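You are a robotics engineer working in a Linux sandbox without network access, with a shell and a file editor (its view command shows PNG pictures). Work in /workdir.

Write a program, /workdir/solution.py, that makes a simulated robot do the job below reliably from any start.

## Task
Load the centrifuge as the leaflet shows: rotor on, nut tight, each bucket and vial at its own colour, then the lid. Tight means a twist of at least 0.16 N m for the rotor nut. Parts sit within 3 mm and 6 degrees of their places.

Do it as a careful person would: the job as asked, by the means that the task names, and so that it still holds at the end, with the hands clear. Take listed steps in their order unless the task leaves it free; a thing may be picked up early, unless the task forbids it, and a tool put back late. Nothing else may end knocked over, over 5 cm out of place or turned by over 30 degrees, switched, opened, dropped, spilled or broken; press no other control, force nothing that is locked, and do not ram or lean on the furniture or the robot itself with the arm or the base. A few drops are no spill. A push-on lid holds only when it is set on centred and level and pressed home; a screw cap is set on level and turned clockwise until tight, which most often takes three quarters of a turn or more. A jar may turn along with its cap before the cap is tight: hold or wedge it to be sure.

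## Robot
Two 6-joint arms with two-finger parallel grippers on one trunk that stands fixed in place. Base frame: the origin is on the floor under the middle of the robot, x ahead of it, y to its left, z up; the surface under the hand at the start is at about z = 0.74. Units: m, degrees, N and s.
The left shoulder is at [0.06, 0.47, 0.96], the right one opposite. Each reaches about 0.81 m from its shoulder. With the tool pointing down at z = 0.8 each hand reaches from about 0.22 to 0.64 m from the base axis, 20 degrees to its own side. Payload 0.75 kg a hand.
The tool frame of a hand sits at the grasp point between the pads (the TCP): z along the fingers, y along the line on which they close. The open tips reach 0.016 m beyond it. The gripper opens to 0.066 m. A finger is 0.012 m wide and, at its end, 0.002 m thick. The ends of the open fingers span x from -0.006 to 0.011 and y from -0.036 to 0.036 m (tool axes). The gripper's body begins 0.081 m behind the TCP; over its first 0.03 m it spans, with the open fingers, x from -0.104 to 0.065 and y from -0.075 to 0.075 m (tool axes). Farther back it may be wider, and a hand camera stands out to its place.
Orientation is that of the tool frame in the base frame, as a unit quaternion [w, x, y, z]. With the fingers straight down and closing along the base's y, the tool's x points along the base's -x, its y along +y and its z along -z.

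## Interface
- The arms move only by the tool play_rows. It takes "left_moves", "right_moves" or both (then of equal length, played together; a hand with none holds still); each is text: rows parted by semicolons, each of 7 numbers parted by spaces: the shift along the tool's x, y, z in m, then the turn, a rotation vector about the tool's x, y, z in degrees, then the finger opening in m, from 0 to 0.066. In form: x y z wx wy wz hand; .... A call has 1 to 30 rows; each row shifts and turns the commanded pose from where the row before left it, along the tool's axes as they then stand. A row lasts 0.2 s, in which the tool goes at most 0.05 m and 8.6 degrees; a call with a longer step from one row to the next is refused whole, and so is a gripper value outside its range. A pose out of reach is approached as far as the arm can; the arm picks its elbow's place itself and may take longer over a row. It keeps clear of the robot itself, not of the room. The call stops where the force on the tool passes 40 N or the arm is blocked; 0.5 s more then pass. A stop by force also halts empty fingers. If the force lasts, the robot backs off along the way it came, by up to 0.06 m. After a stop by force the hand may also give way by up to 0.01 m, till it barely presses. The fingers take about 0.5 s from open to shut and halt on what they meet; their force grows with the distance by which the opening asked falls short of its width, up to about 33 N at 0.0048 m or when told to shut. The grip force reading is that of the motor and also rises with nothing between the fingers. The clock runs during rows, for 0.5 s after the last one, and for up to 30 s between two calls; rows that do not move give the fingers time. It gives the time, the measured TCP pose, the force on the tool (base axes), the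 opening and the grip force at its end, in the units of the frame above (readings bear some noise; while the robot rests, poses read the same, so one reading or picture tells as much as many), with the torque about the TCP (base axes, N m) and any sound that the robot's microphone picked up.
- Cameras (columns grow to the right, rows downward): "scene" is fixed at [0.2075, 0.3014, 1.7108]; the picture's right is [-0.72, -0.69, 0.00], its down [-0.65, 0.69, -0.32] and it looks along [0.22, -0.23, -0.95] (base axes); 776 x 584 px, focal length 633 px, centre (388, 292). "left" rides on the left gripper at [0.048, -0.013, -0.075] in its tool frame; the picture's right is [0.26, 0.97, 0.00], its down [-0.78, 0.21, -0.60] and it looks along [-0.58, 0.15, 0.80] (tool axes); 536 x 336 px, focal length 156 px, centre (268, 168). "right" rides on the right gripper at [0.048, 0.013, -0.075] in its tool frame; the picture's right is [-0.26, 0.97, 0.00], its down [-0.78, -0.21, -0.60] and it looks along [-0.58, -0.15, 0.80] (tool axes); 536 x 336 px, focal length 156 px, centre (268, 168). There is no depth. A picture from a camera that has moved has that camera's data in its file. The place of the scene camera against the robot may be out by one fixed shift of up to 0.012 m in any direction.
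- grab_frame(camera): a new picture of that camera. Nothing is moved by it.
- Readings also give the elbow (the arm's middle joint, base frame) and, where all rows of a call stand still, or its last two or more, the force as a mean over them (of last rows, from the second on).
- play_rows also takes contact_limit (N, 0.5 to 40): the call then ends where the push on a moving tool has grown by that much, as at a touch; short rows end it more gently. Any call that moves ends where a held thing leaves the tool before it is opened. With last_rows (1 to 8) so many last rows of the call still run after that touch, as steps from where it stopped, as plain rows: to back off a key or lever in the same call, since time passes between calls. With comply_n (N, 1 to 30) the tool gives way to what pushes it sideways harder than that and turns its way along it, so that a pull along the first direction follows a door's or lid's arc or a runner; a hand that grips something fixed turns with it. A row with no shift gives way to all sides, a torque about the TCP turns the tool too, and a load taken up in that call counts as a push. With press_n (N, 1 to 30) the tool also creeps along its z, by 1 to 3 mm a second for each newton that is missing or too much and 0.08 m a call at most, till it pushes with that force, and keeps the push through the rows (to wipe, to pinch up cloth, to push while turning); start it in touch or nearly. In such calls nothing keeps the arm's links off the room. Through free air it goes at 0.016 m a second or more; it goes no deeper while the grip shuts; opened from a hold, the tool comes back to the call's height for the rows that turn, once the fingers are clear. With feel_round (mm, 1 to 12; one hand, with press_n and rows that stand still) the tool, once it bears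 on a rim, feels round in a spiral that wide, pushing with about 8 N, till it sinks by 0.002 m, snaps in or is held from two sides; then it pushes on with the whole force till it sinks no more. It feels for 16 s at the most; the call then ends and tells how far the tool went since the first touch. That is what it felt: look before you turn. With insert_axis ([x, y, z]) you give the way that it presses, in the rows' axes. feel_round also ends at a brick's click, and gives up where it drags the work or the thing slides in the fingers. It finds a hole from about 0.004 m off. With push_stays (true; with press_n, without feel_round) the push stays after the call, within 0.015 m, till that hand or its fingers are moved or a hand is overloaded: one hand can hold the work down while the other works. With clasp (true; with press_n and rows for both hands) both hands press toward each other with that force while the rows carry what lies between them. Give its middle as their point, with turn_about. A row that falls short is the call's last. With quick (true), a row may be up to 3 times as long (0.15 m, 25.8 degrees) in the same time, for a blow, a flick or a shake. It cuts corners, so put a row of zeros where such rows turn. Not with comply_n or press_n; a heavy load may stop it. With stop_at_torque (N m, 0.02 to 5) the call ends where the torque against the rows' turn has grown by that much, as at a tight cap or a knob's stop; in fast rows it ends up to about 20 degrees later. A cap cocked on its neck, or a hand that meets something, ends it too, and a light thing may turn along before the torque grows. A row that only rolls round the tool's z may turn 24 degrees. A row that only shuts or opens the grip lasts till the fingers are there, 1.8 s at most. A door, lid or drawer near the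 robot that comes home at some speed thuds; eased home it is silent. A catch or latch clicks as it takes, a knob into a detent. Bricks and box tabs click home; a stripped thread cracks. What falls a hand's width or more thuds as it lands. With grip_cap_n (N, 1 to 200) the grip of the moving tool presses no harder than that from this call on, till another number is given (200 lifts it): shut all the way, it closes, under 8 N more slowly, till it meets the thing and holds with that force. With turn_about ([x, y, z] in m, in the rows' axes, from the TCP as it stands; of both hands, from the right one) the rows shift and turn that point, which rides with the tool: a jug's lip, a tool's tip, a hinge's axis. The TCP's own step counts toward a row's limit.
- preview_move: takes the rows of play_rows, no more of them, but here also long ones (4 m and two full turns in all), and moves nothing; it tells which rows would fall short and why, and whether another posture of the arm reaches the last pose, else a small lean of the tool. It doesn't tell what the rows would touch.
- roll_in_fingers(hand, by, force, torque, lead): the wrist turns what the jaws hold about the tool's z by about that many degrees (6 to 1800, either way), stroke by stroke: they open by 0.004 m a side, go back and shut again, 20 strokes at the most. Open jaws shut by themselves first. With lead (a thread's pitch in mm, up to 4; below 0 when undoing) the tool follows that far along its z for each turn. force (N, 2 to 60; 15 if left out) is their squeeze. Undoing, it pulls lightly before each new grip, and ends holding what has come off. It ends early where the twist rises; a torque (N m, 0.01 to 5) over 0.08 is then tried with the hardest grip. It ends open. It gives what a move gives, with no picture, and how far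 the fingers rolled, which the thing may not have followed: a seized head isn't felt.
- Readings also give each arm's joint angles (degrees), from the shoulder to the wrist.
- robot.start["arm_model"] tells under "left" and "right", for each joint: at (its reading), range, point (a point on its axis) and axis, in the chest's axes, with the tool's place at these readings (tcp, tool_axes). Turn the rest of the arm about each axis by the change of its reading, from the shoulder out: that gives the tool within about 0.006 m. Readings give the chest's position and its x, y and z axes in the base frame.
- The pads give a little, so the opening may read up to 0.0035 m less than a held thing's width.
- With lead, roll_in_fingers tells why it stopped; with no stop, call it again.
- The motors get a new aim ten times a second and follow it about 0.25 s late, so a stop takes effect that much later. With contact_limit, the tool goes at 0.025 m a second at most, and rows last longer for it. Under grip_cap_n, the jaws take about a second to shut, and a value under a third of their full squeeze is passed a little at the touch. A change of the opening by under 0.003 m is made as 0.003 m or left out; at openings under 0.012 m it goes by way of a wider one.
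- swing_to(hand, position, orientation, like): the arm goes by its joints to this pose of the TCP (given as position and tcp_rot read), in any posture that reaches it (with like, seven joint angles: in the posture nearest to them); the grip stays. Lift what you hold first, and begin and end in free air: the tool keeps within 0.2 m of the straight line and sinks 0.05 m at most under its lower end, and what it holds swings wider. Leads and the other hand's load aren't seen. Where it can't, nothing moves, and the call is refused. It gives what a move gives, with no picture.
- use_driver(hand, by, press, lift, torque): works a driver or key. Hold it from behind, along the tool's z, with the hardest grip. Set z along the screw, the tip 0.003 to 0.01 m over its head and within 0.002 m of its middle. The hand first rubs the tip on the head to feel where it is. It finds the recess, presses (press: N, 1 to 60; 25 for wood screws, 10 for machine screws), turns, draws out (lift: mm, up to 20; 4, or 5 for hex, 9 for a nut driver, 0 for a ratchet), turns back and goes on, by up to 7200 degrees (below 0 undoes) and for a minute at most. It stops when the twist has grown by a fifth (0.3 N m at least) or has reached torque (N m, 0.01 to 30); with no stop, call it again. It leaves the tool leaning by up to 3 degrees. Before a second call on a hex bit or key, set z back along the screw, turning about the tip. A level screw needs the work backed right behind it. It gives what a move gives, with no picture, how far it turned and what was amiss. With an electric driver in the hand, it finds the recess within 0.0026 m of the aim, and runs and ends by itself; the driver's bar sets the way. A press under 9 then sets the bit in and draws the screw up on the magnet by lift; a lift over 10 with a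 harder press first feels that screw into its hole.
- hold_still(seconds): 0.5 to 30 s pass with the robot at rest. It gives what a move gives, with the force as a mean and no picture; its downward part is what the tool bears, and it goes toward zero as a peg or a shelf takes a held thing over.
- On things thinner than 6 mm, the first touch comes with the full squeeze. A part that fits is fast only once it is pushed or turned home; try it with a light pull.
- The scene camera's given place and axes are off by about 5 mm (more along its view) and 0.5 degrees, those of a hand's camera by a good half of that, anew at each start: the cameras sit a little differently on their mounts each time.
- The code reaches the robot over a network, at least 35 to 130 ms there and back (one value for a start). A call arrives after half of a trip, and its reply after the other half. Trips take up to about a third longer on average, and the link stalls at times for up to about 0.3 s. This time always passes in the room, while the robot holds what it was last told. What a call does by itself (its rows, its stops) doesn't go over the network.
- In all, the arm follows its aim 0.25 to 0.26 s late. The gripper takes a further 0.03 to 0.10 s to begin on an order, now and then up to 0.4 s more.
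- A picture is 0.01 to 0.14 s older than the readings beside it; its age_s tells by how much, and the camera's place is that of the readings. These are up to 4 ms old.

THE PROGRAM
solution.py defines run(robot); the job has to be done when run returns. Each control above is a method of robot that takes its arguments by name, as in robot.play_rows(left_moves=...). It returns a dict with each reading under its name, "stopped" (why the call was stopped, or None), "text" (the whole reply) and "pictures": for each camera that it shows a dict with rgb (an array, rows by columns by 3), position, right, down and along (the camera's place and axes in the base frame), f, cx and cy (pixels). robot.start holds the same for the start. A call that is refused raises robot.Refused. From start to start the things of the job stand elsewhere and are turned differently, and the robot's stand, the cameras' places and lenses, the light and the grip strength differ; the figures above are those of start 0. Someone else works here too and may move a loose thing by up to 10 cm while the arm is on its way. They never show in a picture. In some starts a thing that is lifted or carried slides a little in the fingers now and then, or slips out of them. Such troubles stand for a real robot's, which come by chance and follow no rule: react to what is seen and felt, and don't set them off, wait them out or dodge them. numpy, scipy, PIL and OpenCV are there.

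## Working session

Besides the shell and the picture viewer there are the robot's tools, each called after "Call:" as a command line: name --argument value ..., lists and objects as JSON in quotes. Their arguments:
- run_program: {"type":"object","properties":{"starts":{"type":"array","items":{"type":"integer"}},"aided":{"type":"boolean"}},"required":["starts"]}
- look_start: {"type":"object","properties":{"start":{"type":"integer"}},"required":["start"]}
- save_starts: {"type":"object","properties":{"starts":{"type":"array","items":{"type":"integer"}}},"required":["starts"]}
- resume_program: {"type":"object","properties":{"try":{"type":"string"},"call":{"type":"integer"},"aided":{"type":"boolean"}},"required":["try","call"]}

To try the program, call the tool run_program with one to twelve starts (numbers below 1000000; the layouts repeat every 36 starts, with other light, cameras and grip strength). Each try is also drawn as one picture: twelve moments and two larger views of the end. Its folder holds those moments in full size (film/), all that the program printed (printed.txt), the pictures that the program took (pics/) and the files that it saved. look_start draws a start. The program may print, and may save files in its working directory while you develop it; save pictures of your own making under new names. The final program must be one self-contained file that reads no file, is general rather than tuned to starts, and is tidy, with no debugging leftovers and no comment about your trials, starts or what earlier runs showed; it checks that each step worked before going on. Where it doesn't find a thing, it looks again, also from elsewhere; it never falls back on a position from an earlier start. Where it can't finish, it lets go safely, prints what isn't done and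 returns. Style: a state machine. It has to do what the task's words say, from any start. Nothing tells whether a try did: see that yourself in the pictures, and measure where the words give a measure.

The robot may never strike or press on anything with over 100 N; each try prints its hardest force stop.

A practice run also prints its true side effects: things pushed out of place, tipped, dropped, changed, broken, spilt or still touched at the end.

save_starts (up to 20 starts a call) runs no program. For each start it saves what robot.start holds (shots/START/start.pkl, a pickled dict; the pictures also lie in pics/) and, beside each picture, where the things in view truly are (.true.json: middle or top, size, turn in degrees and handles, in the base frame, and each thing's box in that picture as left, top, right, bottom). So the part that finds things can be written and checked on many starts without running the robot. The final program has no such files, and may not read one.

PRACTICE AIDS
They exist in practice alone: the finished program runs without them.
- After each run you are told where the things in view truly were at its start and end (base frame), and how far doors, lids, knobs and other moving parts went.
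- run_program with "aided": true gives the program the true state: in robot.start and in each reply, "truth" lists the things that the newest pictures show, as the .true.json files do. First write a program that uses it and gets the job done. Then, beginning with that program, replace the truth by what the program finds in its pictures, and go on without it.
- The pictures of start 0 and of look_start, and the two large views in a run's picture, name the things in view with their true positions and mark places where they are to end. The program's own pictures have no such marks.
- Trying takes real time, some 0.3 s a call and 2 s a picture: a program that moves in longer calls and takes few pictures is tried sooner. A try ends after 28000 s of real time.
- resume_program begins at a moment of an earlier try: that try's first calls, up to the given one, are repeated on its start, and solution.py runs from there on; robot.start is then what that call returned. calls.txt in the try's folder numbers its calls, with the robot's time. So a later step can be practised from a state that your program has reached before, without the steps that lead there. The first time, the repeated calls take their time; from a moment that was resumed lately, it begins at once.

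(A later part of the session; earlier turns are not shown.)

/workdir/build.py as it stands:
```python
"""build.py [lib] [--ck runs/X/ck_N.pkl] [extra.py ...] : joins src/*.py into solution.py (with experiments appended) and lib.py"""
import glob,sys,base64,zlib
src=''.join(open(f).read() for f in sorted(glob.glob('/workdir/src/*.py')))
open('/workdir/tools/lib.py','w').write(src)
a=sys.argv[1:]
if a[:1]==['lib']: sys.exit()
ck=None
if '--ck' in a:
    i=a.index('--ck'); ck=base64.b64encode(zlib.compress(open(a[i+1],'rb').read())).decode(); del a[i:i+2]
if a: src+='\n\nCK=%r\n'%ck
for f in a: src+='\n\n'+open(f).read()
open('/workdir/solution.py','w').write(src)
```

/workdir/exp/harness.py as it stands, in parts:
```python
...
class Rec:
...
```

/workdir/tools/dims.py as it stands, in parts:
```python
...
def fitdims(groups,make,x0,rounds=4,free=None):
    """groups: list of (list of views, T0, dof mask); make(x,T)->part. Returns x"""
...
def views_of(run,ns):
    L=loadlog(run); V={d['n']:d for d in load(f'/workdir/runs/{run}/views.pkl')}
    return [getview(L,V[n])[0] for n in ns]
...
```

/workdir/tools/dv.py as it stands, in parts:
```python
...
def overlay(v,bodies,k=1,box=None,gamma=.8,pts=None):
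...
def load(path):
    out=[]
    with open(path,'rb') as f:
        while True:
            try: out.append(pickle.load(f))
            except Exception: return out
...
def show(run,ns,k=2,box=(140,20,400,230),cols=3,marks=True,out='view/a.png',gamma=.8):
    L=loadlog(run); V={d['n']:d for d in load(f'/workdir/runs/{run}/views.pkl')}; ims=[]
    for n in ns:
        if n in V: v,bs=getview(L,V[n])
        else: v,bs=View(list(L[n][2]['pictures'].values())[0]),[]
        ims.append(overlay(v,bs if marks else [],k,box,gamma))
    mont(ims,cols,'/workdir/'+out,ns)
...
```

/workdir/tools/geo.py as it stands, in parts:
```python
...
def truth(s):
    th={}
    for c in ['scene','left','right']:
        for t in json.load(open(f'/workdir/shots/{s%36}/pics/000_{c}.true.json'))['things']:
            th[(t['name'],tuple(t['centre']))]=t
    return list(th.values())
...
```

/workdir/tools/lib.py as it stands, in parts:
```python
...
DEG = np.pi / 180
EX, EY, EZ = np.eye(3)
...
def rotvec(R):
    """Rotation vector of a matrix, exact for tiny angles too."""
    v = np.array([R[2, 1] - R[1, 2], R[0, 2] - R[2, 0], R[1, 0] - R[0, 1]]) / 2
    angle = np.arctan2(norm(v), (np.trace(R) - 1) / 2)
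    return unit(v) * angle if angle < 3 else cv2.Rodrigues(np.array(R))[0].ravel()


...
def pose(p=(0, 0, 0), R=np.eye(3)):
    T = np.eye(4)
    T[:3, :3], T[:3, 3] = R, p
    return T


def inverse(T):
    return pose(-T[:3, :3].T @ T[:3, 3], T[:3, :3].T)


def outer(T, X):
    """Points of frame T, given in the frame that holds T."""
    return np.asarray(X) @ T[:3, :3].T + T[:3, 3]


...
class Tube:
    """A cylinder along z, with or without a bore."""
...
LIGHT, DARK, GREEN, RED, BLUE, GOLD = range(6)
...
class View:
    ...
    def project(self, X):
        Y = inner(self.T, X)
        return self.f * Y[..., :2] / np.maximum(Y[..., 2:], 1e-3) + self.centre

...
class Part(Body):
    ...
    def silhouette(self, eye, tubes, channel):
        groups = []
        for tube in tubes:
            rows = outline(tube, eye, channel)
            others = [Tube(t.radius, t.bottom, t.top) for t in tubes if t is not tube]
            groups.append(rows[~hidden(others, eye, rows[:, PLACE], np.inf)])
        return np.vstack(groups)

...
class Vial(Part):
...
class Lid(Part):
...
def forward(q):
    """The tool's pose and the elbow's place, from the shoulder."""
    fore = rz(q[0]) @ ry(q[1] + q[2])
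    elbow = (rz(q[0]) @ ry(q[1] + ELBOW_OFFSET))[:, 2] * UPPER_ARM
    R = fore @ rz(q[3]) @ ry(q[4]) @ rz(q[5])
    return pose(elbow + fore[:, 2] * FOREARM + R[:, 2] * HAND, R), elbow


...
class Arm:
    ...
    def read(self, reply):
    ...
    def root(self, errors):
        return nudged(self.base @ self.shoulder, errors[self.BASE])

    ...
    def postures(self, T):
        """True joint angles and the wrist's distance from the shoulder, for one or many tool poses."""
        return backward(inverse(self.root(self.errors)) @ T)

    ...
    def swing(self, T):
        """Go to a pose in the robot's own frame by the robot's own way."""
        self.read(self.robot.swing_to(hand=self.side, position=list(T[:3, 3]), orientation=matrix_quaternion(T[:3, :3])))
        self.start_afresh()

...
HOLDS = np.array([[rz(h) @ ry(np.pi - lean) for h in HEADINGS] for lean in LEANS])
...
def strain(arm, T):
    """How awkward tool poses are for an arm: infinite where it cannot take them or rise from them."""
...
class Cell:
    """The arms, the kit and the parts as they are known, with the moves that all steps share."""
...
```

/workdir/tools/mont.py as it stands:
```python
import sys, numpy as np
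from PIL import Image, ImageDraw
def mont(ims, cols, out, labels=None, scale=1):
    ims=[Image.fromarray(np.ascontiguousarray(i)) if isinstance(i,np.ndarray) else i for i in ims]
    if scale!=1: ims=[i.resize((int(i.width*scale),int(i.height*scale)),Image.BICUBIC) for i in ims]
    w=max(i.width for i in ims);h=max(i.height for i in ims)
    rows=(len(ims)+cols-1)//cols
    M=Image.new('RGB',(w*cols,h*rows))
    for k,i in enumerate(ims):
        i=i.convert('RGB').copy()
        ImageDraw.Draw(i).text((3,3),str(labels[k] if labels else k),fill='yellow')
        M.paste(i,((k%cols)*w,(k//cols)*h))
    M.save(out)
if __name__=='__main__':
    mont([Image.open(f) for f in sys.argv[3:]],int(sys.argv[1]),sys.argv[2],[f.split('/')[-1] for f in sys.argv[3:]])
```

View /workdir/start0/pics/000_scene.png

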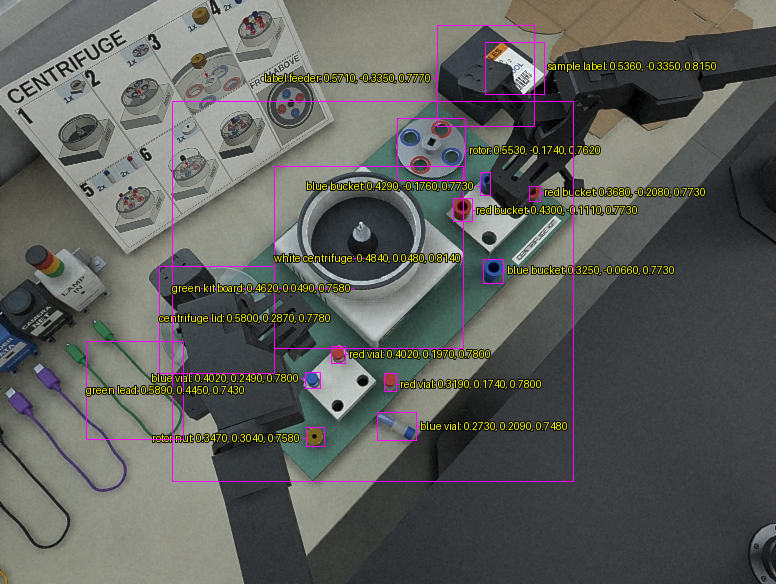

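```bash
cd /workdir && cat runs/015_start3/printed.txt | cut -c1-200; python - <<'E'
import json,sys
sys.path.insert(0,'tools')
from geo import truth
for t in truth(3):
    print({k:v for k,v in t.items() if k not in ('box',)})
E
```

```text
left mount True [-2.03  0.22 -3.12  1.49 -0.34 -2.13]
right mount True [ 1.81 -1.01  0.11 -1.96  0.01  3.15]
  7  look 91/108 d[10.9 13.3  6.8][ 2.6  1.2 -6.3] sd[2.2 2.6 1. ]
  9  look 147/154 d[ 1.1 -2.4 -4.5][ 0.9  1.1 -0.2] sd[0.5 0.6 0.3]
 11  look 97/97 d[ 1.1 -0.4 -0.5][ 0.4 -0.  -0.3] sd[0.8 0.4 0.4]
 13  look 86/87 d[-1.5  1.3  1.6][-0.2  0.3 -0.1] sd[1.5 1.5 0.8]
 15  look 56/63 d[-1.5 -1.  -0.5][-0.   0.1 -0.1] sd[1.2 1.5 1.2]
 17  look 86/91 d[-0.9 -1.6  1. ][-0.1 -0.3 -0. ] sd[0.9 1.2 1.1]
 19  look 78/85 d[ 0.5 -0.6 -3.6][0.4 0.4 0. ] sd[0.7 1.3 0.2]
 21  look 58/59 d[ 0.2 -0.2 -0.2][ 0.1 -0.  -0. ] sd[0.7 1.  0.3]
none
CHECKPOINT 21
## blue vial left lean 0.0 cost 0.2
 23  look 110/119 d[-0.   0.7 -0.9][-0.2  0.2 -0.1] sd[1.  1.1 0.5] part 32/34 [-1.3 -0.2 -0. ] -0.0
 24 above     err [-3.9  3.5  8.3] [0.4 0.  0.3] tr [-0.5 -6.8 -2.8  0.3  9.6 -0.7] [0.7 1.2 1. ] F [ 1.3 -0.7  3.7] op 0.032
 25  look 79/83 d[-0.1  0.3  0.3][-0.1  0.   0. ] sd[1.  0.9 0.5] part 27/41 [-0.1  0.1 -0. ] 0.0
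 26 down      err [-5.9  4.4  1.9] [ 0.2  0.2 -0.1] tr [-0.5 -7.4 -2.1  0.3  9.7 -0.7] [0.7 1.3 1. ] F [ 0.6 -1.2  3.3] op 0.032
 27  look 71/73 d[ 0.6 -0.  -0.2][ 0.1 -0.1  0. ] sd[0.8 0.8 0.5] part 29/47 [0.5 0.  0. ] -0.0
 28 down2     err [-1.1  1.3 -0.3] [ 0.1 -0.2  0.3] tr [-0.5 -7.5 -1.9  0.4  9.5 -0.9] [0.7 1.4 1.2] F [-5.6  3.4  1.3] op 0.032
 29 shut      err [-0.7  1.1 -0.4] [ 0.1 -0.2  0.3] tr [-0.5 -7.5 -1.9  0.4  9.5 -0.9] [0.7 1.4 1.2] F [-4.5  2.3  1.4] op 0.0166
 30  look 68/72 d[-0.7  0.1  0.2][-0.   0.1 -0. ] sd[0.7 0.7 0.4] part 24/35 [ 0.  -0.1 -0. ] 0.0
    hold err [-1.84 -0.22 -0.24  1.94  0.86  4.35]
 31 lift      err [ 6.3 -4.8  1.2] [-0.5 -0.5 -0.1] tr [-0.5 -7.2 -2.4  0.4  9.5 -0.8] [0.7 1.6 1. ] F [-0.1 -0.4 -6.5] op 0.0166
 32  look 86/92 d[ 0.3 -0.2 -0.3][-0.1 -0.1  0. ] sd[0.8 0.9 0.5] held 19/32 [-0.9 -0.1  0.2][ 0.1 -0.7 -0. ]
 34  look 174/178 d[-0.7 -1.  -0.2][ 0.2 -0.2  0.1] sd[0.7 0.6 0.4] held 18/30 [0.1 0.2 0.1][ 0.  -0.1  0. ]
 36  look 73/77 d[ 0.2  0.6 -0.2][-0.1  0.1 -0.1] sd[1.  1.1 0.6] held 18/28 [-0.4  0.   0.1][ 0.  -0.3  0. ]
 39 up        err [ 0.7 -0.5  2.4] [-0.2 -0.3 -0.1] tr [-0.4 -6.7 -3.   0.3  9.4 -0.7] [0.7 1.3 0.9] F [-0.6 -0.1 -6.3] op 0.0266
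 40  look 81/84 d[ 0.4 -0.1  0.1][-0.1  0.2  0. ] sd[1.  1.1 0.6] part 34/37 [-2.5  2.3 -2. ] 0.0
    ends at [ -2.45   2.35  -2.   -11.92 -15.88   0.  ]
CHECKPOINT 40
## lid left lean 14.999999999999998 cost 0.0
 42  look 45/45 d[ 0.5 -0.3 -0.3][ 0.1 -0.1 -0. ] sd[1.5 1.3 1.4] part 22/56 [-2.  -2.5  0. ] 0.0
 43 above     err [-2.   0.4 -5.3] [-0.2 -0.1 -0.1] tr [-0.4 -4.8 -1.8 -0.1  7.2 -0.2] [0.7 1.1 0.7] F [ 1.1 -0.3  3.7] op 0.0346
 44  look 41/41 d[ 0.   0.1 -0.2][ 0. -0. -0.] sd[1.4 1.1 1.2] part 21/58 [ 0.2 -0.   0. ] 0.0
 45 down      err [-1.3 -0.6 -0.3] [-0.3  0.1 -0.2] tr [-0.4 -4.8 -1.7 -0.4  7.1  0. ] [0.7 1.1 0.8] F [-4.6  0.5  2.9] op 0.0346
 46  look 31/38 d[-0.  -0.1  0. ][ 0.  0. -0.] sd[1.1 0.9 0.9] part 26/63 [0.1 0.1 0. ] 0.0
 47 down2     err [-1.1 -1.  -0.3] [-0.3  0.  -0.3] tr [-0.4 -4.9 -1.6 -0.6  7.   0.2] [0.7 1.1 0.8] F [-3.8  1.2  2.8] op 0.0346
 48 shut      err [ 0.3  1.5 -0.3] [ 0.  -0.2  0.4] tr [-0.4 -4.9 -1.6 -0.6  7.   0.2] [0.7 1.1 0.8] F [0.  0.  2.4] op 0.025
 49  look 28/33 d[ 0.   0.2 -0.3][-0.  0. -0.] sd[1.1 0.9 0.9] part 16/55 [ 0. -1.  0.] -0.0
    hold err [-0.58 -2.71 -0.42  2.76  3.63  5.85]
 50 lift      err [ 4.3 -0.7 -3. ] [0.3 0.1 0.4] tr [-0.4 -4.4 -2.  -0.4  7.2  0.1] [0.7 1.4 0.8] F [ 1.5  0.7 -8. ] op 0.025
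 51  look 36/37 d[ 0.1 -0.2 -0. ][-0. -0. -0.] sd[1.3 1.  1.1] held 16/55 [ 0.1  0.  -0.1][-0.   0.1  0. ]
CHECKPOINT 51
 52 hover     err [ 10.4  -9.3 -33.5] [1.9 1.2 0.5] tr [-0.5  0.5 -5.3  0.   7.9 -0.3] [0.7 1.3 1. ] F [ 17.3 -14.4   0.1] op 0.025
 53  look 254/351 d[-0.1  0.4 -1.8][ 0.3 -0.1  0.3] sd[0.4 0.3 0.2] held 16/55 [ 0.1 -0.  -0.1][-0.   0.1  0. ]
 54 h0.018    err [ 7.2 -3.4 19.8] [-1.2 -1.6  0.6] tr [-0.4  0.4 -7.3  0.3  8.7 -0.6] [0.7 1.2 1.1] F [ 15.5 -13.2   0.6] op 0.025
 55  look 339/370 d[ 0.  -0.3  0.1][0.1 0.  0. ] sd[0.5 0.3 0.2] held 16/55 [ 0.1  0.1 -0.1][-0.   0.1  0. ]
 56 h0.011    err [ 0.2  2.  -1.8] [-0.1 -0.1  0.2] tr [-0.3  0.2 -6.7  0.3  8.3 -0.6] [0.8 1.3 1.1] F [ 6.4 -5.2  0.4] op 0.025
 57 h0.005    err [1.  1.2 4.1] [-0.3 -0.3  0.2] tr [-0.3 -0.  -6.6  0.4  8.2 -0.6] [0.8 1.3 1.1] F [-11.4   9.3  -3.2] op 0.025
 58  look 252/344 d[ 0.2 -0.1  0.2][-0.  -0.1 -0. ] sd[0.4 0.3 0.2] held 16/55 [ 0.1  0.  -0. ][-0.  0.  0.]
 59 in        err [-1.9  1.   0.7] [-0.1 -0.2  0. ] tr [-0.3 -0.  -6.6  0.4  8.2 -0.6] [0.8 1.3 1.1] F [ 2.  -0.5  1.4] op 0.025
 60  look 233/334 d[-0.   0.  -0.1][ 0.  0. -0.] sd[0.3 0.3 0.2] held 16/55 [ 0.1 -0.  -0.1][ 0.   0.1 -0. ]
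    part at [-1.84  1.    2.65] 0.12178017171175498
 61 down      err [-1.2  0.1  4.5] [-0.4 -0.4 -0.1] tr [-0.3 -0.  -6.6  0.4  8.2 -0.6] [0.8 1.3 1.1] F [-8.1  6.6 -0.2] op 0.025
 62  look 218/325 d[ 0.3 -0.2  0.2][-0.1  0.  -0.1] sd[0.3 0.3 0.2] held 16/55 [ 0.1  0.  -0.1][-0.  0.  0.]
    part at [-0.55 -0.56  1.74 -7.73 -5.58 -4.23]
 64 up        err [ 3.3 -3.1 13.1] [-1.  -1.   0.2] tr [-0.3 -0.1 -7.4  0.4  8.5 -0.7] [0.8 1.3 1. ] F [-1.   1.2 -4.1] op 0.0278
 65  look 355/391 d[-0.2 -0.2 -0.3][ 0.  -0.   0.2] sd[0.5 0.4 0.3] part 18/52 [0.9 2.7 0. ] -0.0
    ends at [  0.92   2.69   0.03 -10.34   5.51  -0.  ]
{'name': 'white centrifuge', 'centre': [0.482, 0.074, 0.814], 'size': [0.2, 0.225, 0.128], 'yaw': -86.0, 'tilt': 0, 'foot_top_z': [0.75, 0.878]}
{'name': 'rotor', 'centre': [0.588, -0.122, 0.762], 'size': [0.118, 0.118, 0.024], 'yaw': 155.0, 'tilt': 0, 'foot_top_z': [0.75, 0.774]}
{'name': 'red bucket', 'centre': [0.441, -0.089, 0.773], 'size': [0.029, 0.029, 0.046], 'yaw': 94.0, 'tilt': 0, 'foot_top_z': [0.75, 0.796]}
{'name': 'red vial', 'centre': [0.388, 0.216, 0.78], 'size': [0.018, 0.018, 0.06], 'yaw': 94.0, 'tilt': 0, 'foot_top_z': [0.75, 0.81]}
{'name': 'red bucket', 'centre': [0.306, -0.221, 0.763], 'size': [0.029, 0.029, 0.046], 'yaw': 44.0, 'tilt': 0, 'foot_top_z': [0.74, 0.786]}
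{'name': 'red vial', 'centre': [0.26, 0.198, 0.748], 'size': [0.018, 0.018, 0.06], 'yaw': -91.0, 'tilt': 88, 'foot_top_z': [0.735, 0.762]}
{'name': 'blue bucket', 'centre': [0.445, -0.154, 0.773], 'size': [0.029, 0.029, 0.046], 'yaw': 94.0, 'tilt': 0, 'foot_top_z': [0.75, 0.796]}
{'name': 'blue vial', 'centre': [0.325, 0.308, 0.78], 'size': [0.018, 0.018, 0.06], 'yaw': 43.0, 'tilt': 0, 'foot_top_z': [0.75, 0.81]}
{'name': 'blue bucket', 'centre': [0.379, -0.093, 0.773], 'size': [0.029, 0.029, 0.046], 'yaw': 94.0, 'tilt': 0, 'foot_top_z': [0.75, 0.796]}
{'name': 'blue vial', 'centre': [0.384, 0.268, 0.78], 'size': [0.018, 0.018, 0.06], 'yaw': 94.0, 'tilt': 0, 'foot_top_z': [0.75, 0.81]}
{'name': 'centrifuge lid', 'centre': [0.529, 0.294, 0.778], 'size': [0.172, 0.172, 0.057], 'yaw': 90.0, 'tilt': 0, 'foot_top_z': [0.75, 0.807]}
{'name': 'rotor nut', 'centre': [0.367, 0.329, 0.758], 'size': [0.026, 0.026, 0.016], 'yaw': 94.0, 'tilt': 0, 'foot_top_z': [0.75, 0.766]}
{'name': 'green kit board', 'centre': [0.46, 0.073, 0.758], 'size': [0.6, 0.32, 0.036], 'yaw': -86.0, 'tilt': 0, 'foot_top_z': [0.74, 0.776]}
{'name': 'green lead', 'centre': [0.589, 0.445, 0.743], 'corners': [[0.515, 0.463, 0.742], [0.517, 0.422, 0.742], [0.681, 0.419, 0.747], [0.681, 0.471, 0.747]], 'top_z': 0.748}
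{'name': 'sample label', 'centre': [0.536, -0.335, 0.815], 'size': [0.095, 0.095, 0.0], 'yaw': -90.0, 'tilt': 0, 'foot_top_z': [0.814, 0.816]}
```

```bash
cd /workdir/tools && python ../build.py lib && python - <<'E'
from dv import *
show('015_start3',[9,23,25,27,32,34],k=3,box=(170,20,370,200),cols=3,marks=False,out='view/a.png')
show('015_start3',[19,21,42,44,51,53,60,65],k=2,box=(110,0,430,240),cols=3,marks=False,out='view/b.png')
E
```

```text
(no output)
```

View /workdir/view/a.png

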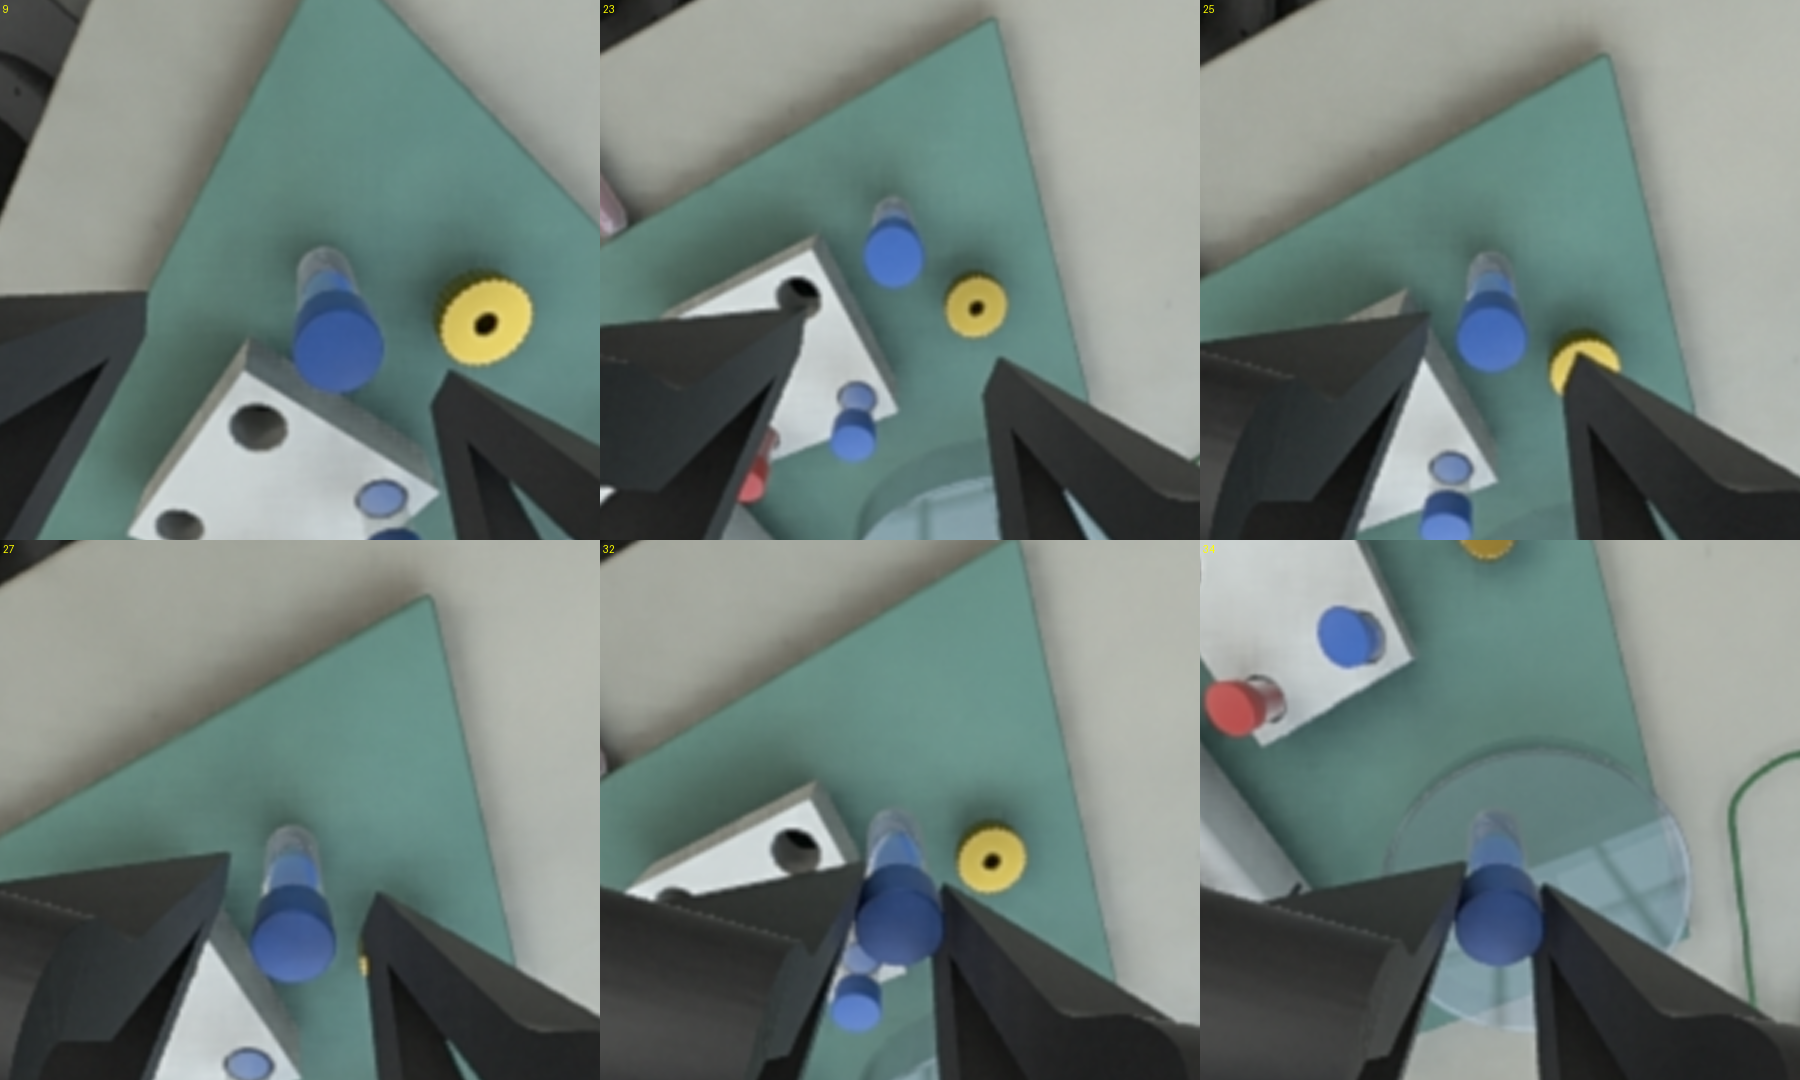

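View /workdir/view/b.png

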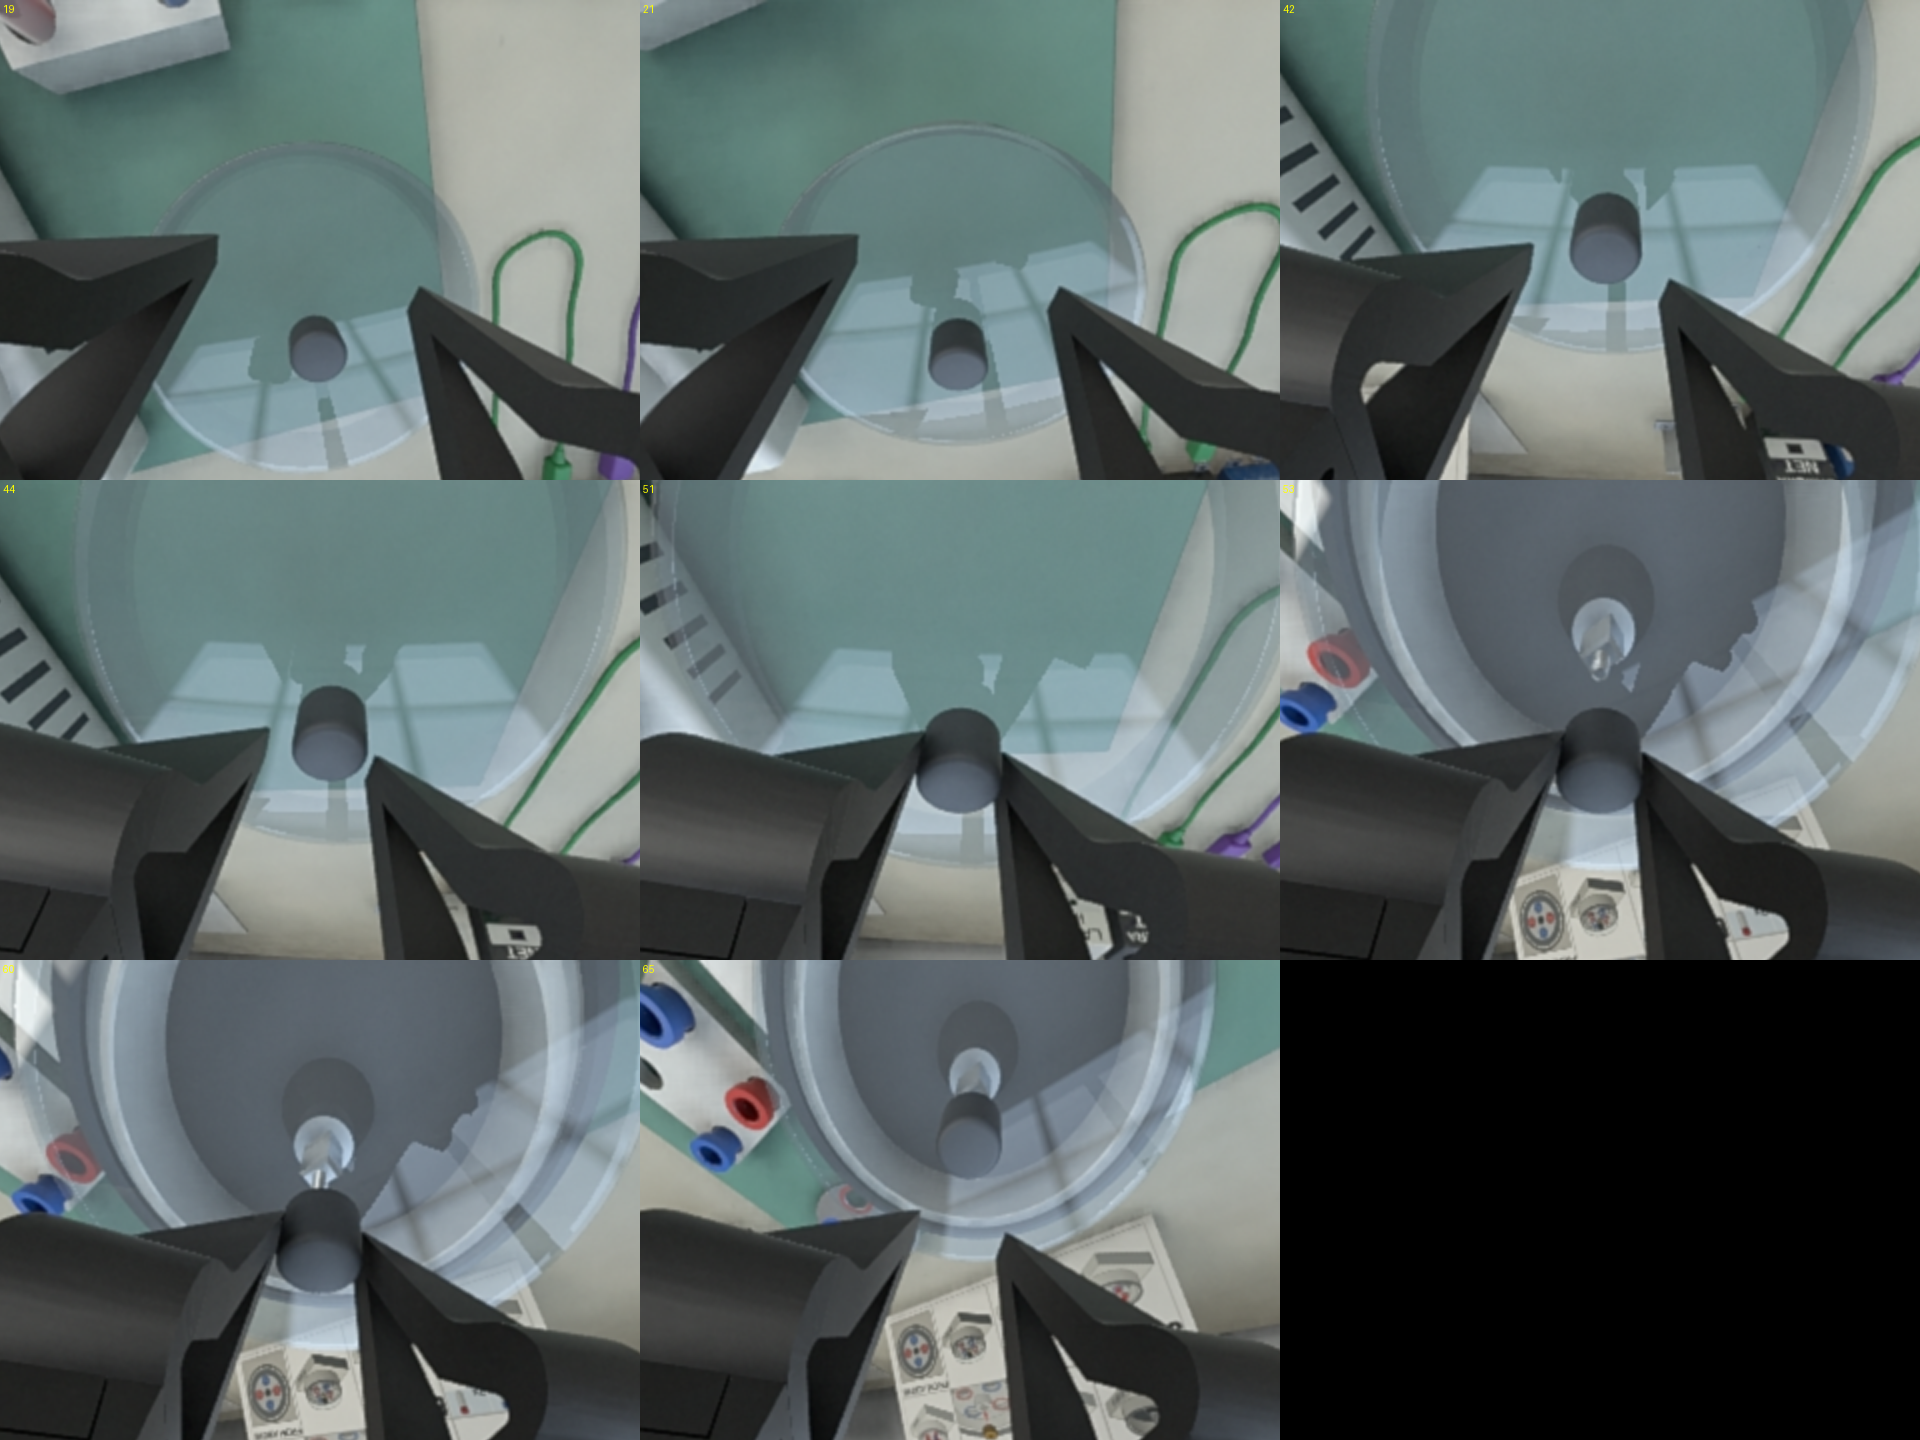

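```bash
cd /workdir/tools && cat > dims2.py <<'E'
from dims import *
def V(run): return {d['n']:d for d in load(f'/workdir/runs/{run}/views.pkl')}
print(open('/workdir/runs/015_start24/printed.txt').read()[:100]); print(sorted(V('015_start24')))
def make(x,T):
    p=Vial(T,'blue'); p.solids=(Tube(x[3],x[4],x[5]),Tube(x[0],x[1],x[2]))
    p.edges=lambda eye:np.vstack([p.silhouette(eye,p.solids,BLUE)]); return p
V3=V('015_start3'); T=V3[27]['bodies'][-1][2]
G=[(views_of('015_start3',[7,9,11,23,25,27]),pose(T[:3,3]*[1,1,0]),[.002,.002,.0001,0,0,0])]
x,Ts=fitdims(G,make,[.009,.046,.06,.0068,.008,.03])
ims=[overlay(v,[make(x,T)],6,(lambda c:(c[0]-40,c[1]-45,c[0]+40,c[1]+45))(v.project(outer(T,EZ*.035)))) for (vs,_,_),T in zip(G,Ts) for v in vs]
def makel(x,T):
    p=Lid(T); p.solids=(Tube(.086,0,.035),Tube(x[0],x[1],x[2])); return p
T=V3[44]['bodies'][-1][2]
G=[(views_of('015_start3',[19,21,42,44,46]),pose(T[:3,3]*[1,1,0]),[.003,.003,.0001,0,0,0])]
x,Ts=fitdims(G,makel,[.013,.035,.057])
ims+=[overlay(v,[makel(x,T)],6,(lambda c:(c[0]-40,c[1]-45,c[0]+40,c[1]+45))(v.project(outer(T,EZ*.045)))) for (vs,_,_),T in zip(G,Ts) for v in vs]
mont(ims,4,'../view/a.png')
E
python dims2.py
```

```text
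left mount True [-0.45  1.34  1.56 -1.49 -0.29  2.17]
right mount True [-2.4  -1.43  1.44 -0.39 -0.5
[7, 9, 11, 13, 15, 17, 19, 21, 23, 25, 27, 29, 31, 33, 35, 39, 41, 43, 45, 48, 50, 52, 54, 57, 59, 61, 64]
dims [ 8.64 48.95 61.17  7.19  3.71 26.5 ] sd [0.05 0.18 0.15 0.11 0.52 0.23] rms 0.31559639649159205 277
[array([-0.7,  0.1, -0. ])]
dims [12.8  36.06 56.51] sd [0.05 0.34 0.27] rms 0.11057622670108326 301
[array([0.9, 2.7, 0. ])]
```

View /workdir/view/a.png

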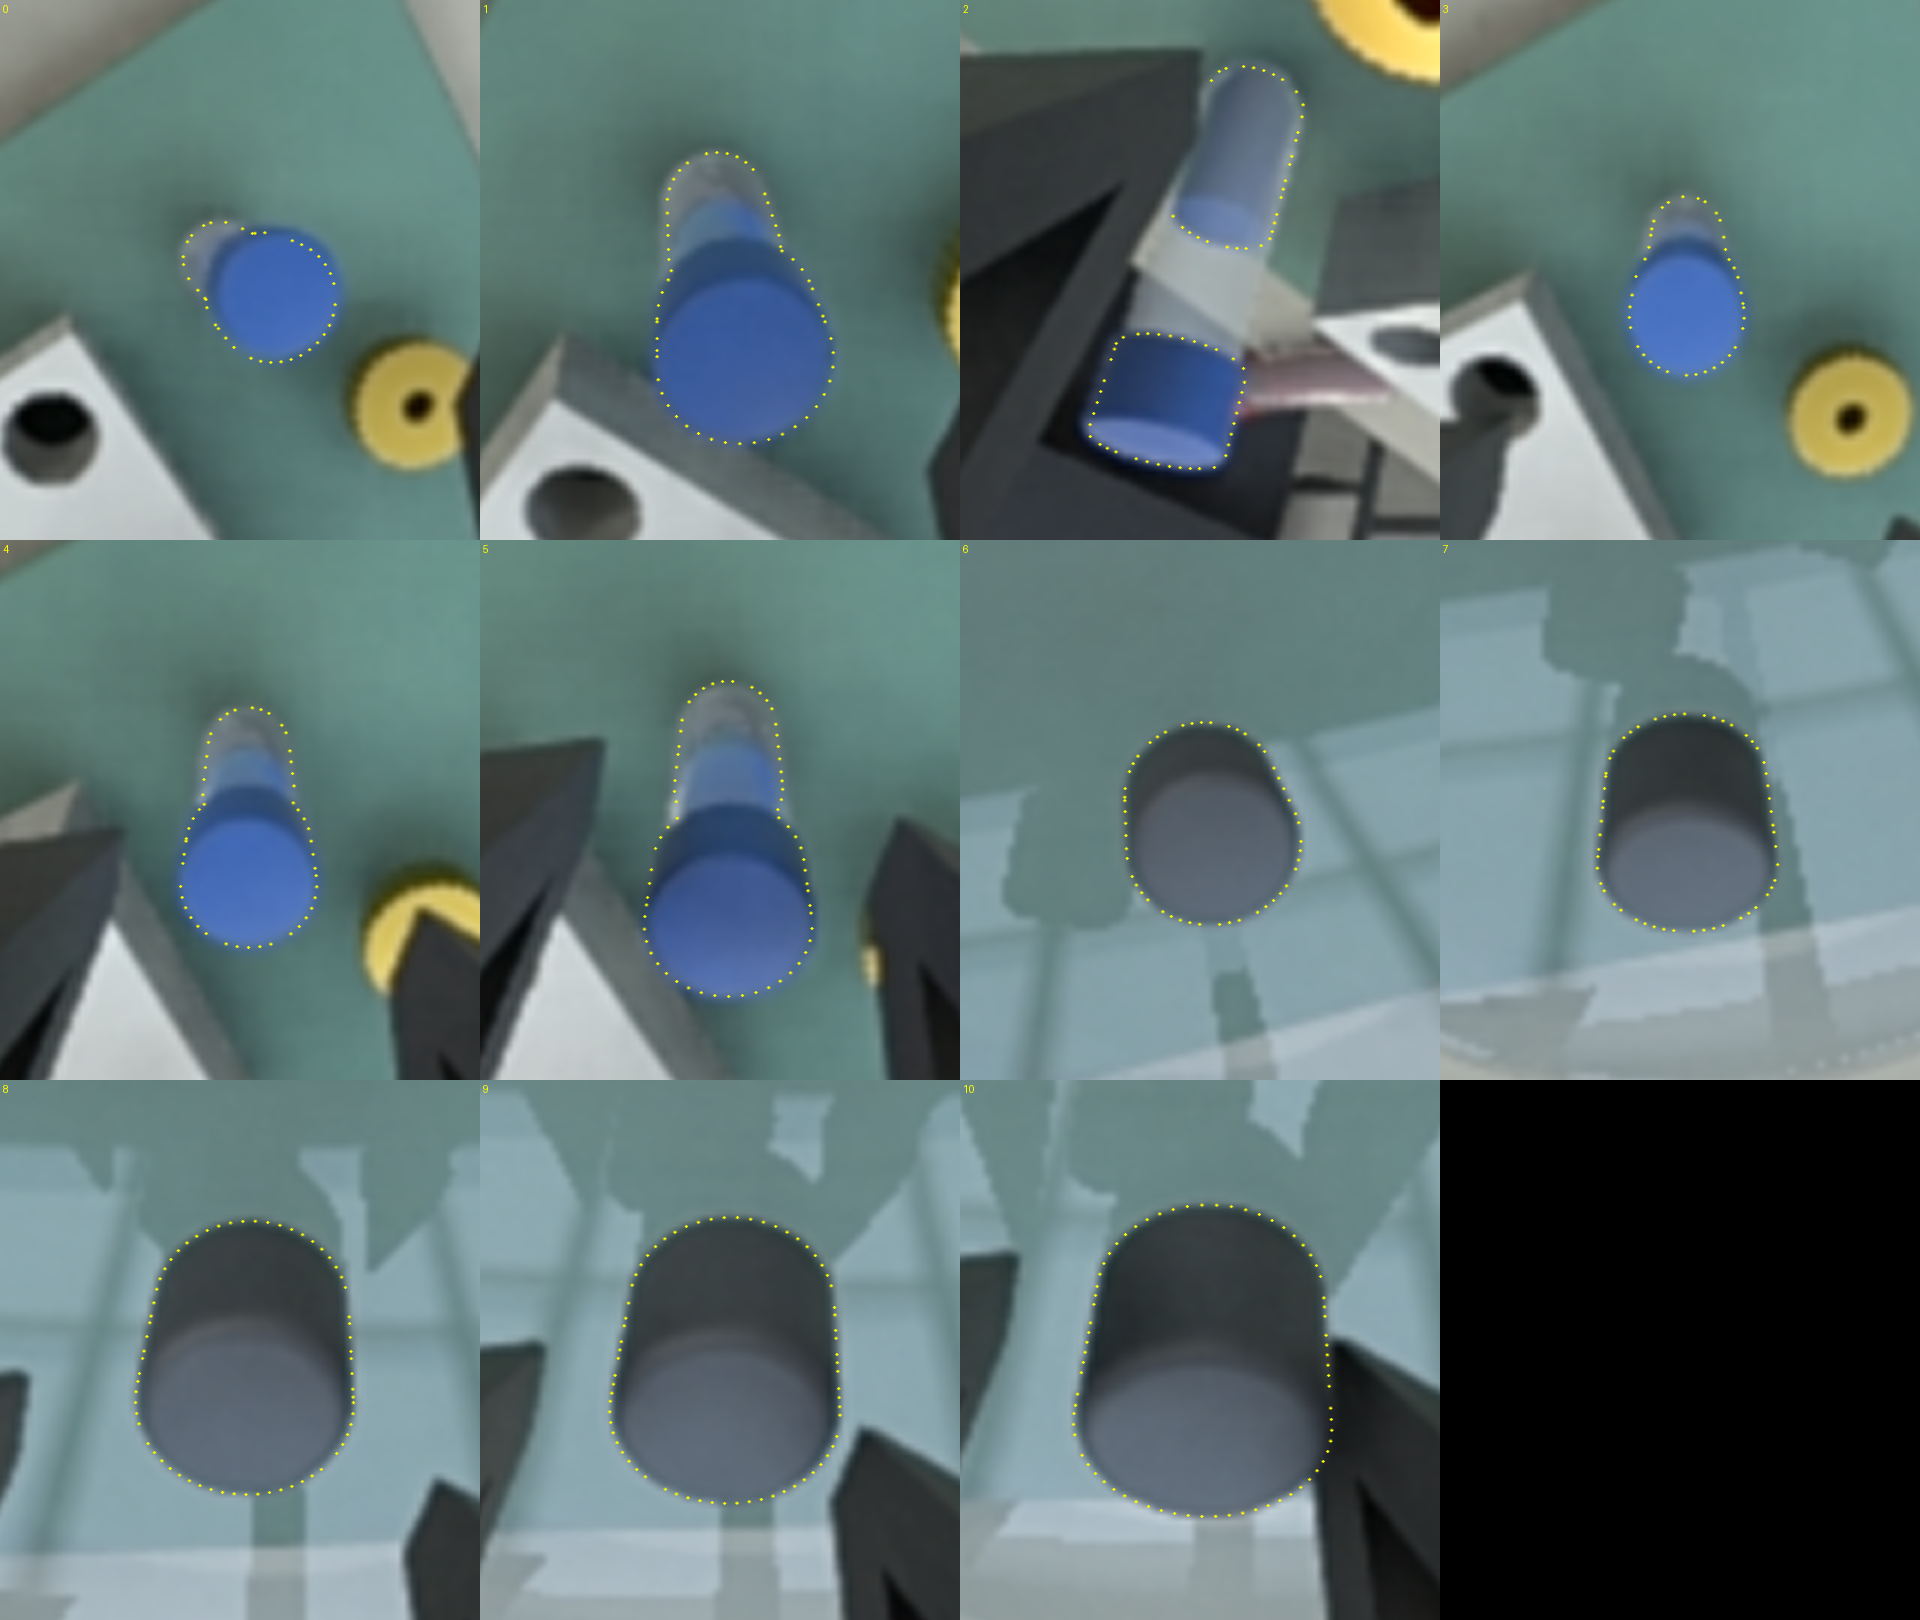

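```bash
cd /workdir && cat > exp/e8.py <<'E'
def run(robot):
    rec=Rec(robot); c=Cell(rec)
    for a in c.arms: a.swing(a.rest)
    a=c.arms[0]; rng=np.random.default_rng(1); out=[]
    start=a.reading
    while len(out)<260:
        T=pose((rng.uniform(.2,.36),rng.uniform(-.2,.36),rng.uniform(.76,.92)),HOLDS[rng.integers(2,17),rng.integers(36)])
        if not np.isfinite(strain(a,T[None]))[0] or strain(a,T[None])[0]>8: continue
        if T[0,3]-T[0,2]*.2>.3: continue
        q0,q1=a.postures(start)[0],a.postures(T)[0]
        rows=[];prev=start
        for t in np.linspace(0,1,7)[1:]:
            N=a.root(a.errors)@forward(q0+t*(q1-q0))[0]; row=inverse(prev)@N; prev=N
            rows.append(" ".join(f"{x:.5f}" for x in (*row[:3, 3], *rotvec(row[:3, :3]) / DEG, .04)))
        try: r=robot.preview_move(left_moves="; ".join(rows))
        except robot.Refused as e: print('refused',e); continue
        out.append((T,q1,r['text']))
        if len(out)<12: print(T[:3,3],r['text'])
    pickle.dump(out,open('probe.pkl','wb'))
E
python build.py exp/harness.py exp/e8.py
```

```text
(no output)
```

Call:
run_program --starts '[3]'

```text
start 3: the program ran to its end; ended at 33 s after 262 calls; force stops 0; side effects: none; picture: runs/016_start3/film.png
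truly, at the start (base frame, m): white centrifuge middle [0.482, 0.074, 0.814], turned -86.0 degrees; rotor middle [0.588, -0.122, 0.762], turned 155.0 degrees; red bucket middle [0.441, -0.089, 0.773], turned 94.0 degrees; red vial middle [0.388, 0.216, 0.78], turned 94.0 degrees; red bucket middle [0.306, -0.221, 0.763], turned 44.0 degrees; red vial middle [0.26, 0.198, 0.748], turned -91.0 degrees; blue bucket middle [0.445, -0.154, 0.773], turned 94.0 degrees; blue vial middle [0.325, 0.308, 0.78], turned 43.0 degrees; blue bucket middle [0.379, -0.093, 0.773], turned 94.0 degrees; blue vial middle [0.384, 0.268, 0.78], turned 94.0 degrees; centrifuge lid middle [0.529, 0.294, 0.778], turned 90.0 degrees; rotor nut middle [0.367, 0.329, 0.758], turned 94.0 degrees; green kit board middle [0.46, 0.073, 0.758], turned -86.0 degrees; green lead middle [0.589, 0.445, 0.743]; sample label middle [0.536, -0.335, 0.815], turned -90.0 degrees
truly, at the end (base frame, m): white centrifuge middle [0.482, 0.074, 0.814], turned -86.0 degrees; rotor middle [0.588, -0.122, 0.762], turned 155.0 degrees; red bucket middle [0.441, -0.089, 0.773], turned 94.0 degrees; red vial middle [0.388, 0.216, 0.78], turned 94.0 degrees; red bucket middle [0.306, -0.221, 0.763], turned 44.0 degrees; red vial middle [0.26, 0.198, 0.748], turned -91.0 degrees; blue bucket middle [0.445, -0.154, 0.773], turned 94.0 degrees; blue vial middle [0.325, 0.308, 0.78], turned 43.0 degrees; blue bucket middle [0.379, -0.093, 0.773], turned 94.0 degrees; blue vial middle [0.384, 0.268, 0.78], turned 94.0 degrees; centrifuge lid middle [0.529, 0.294, 0.778], turned 90.0 degrees; rotor nut middle [0.367, 0.329, 0.758], turned 94.0 degrees; brown mailer left front ear middle [0.318, -0.505, 0.741], turned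 to -0.0 degrees (shut 90.0, open 0.0); brown mailer left wall top middle [0.415, -0.465, 0.741], turned to 0.0 degrees (shut 90.0, open 0.0); brown mailer left inner wall middle [0.415, -0.431, 0.741], turned to 0.0 degrees (shut 90.0, open 0.0); brown mailer left outer wall middle [0.415, -0.5, 0.741], turned to 0.0 degrees (shut 90.0, open 0.0)
truly, parts that move: brown mailer left front ear turns from 90 (shut) to 0 (open) degrees: -0 at the start, -0 to -0 on the way, -0 at the end; brown mailer left wall top turns from 90 (shut) to 0 (open) degrees: 0 at the start, 0 to 0 on the way, 0 at the end; brown mailer left inner wall turns from 90 (shut) to 0 (open) degrees: 0 at the start, 0 to 0 on the way, 0 at the end; brown mailer left outer wall turns from 90 (shut) to 0 (open) degrees: 0 at the start, 0 to 0 on the way, 0 at the end
[0.25 0.04 0.89] every row is in reach
[0.22 0.03 0.79] left hand would fall short: row 6 (row 6: the arm would meet the robot's body; short by 0.015 m and 2.0 degrees; no clear posture reaches the last pose from here; it does with the tool turned by [0.0, 15.0, 2.0] degrees about the base axes)
[0.23 0.34 0.84] every row is in reach
[0.3  0.23 0.86] every row is in reach
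[0.21 0.1  0.83] every row is in reach
[0.23 0.25 0.79] every row is in reach
[0.34 0.28 0.9 ] every row is in reach
[0.34 0.04 0.85] every row is in reach
[0.22 0.15 0.82] left hand would fall short: row 6 (row 6: the arm would meet the robot's body; short by 0.016 m and 4.0 degrees; no clear posture reaches the last pose from here; it does with the tool turned by [3.0, 21.0, 21.0] degrees about the base axes)
[0.3  0.04 0.9 ] every row is in reach
[0.24 0.23 0.87] every row is in reach
```

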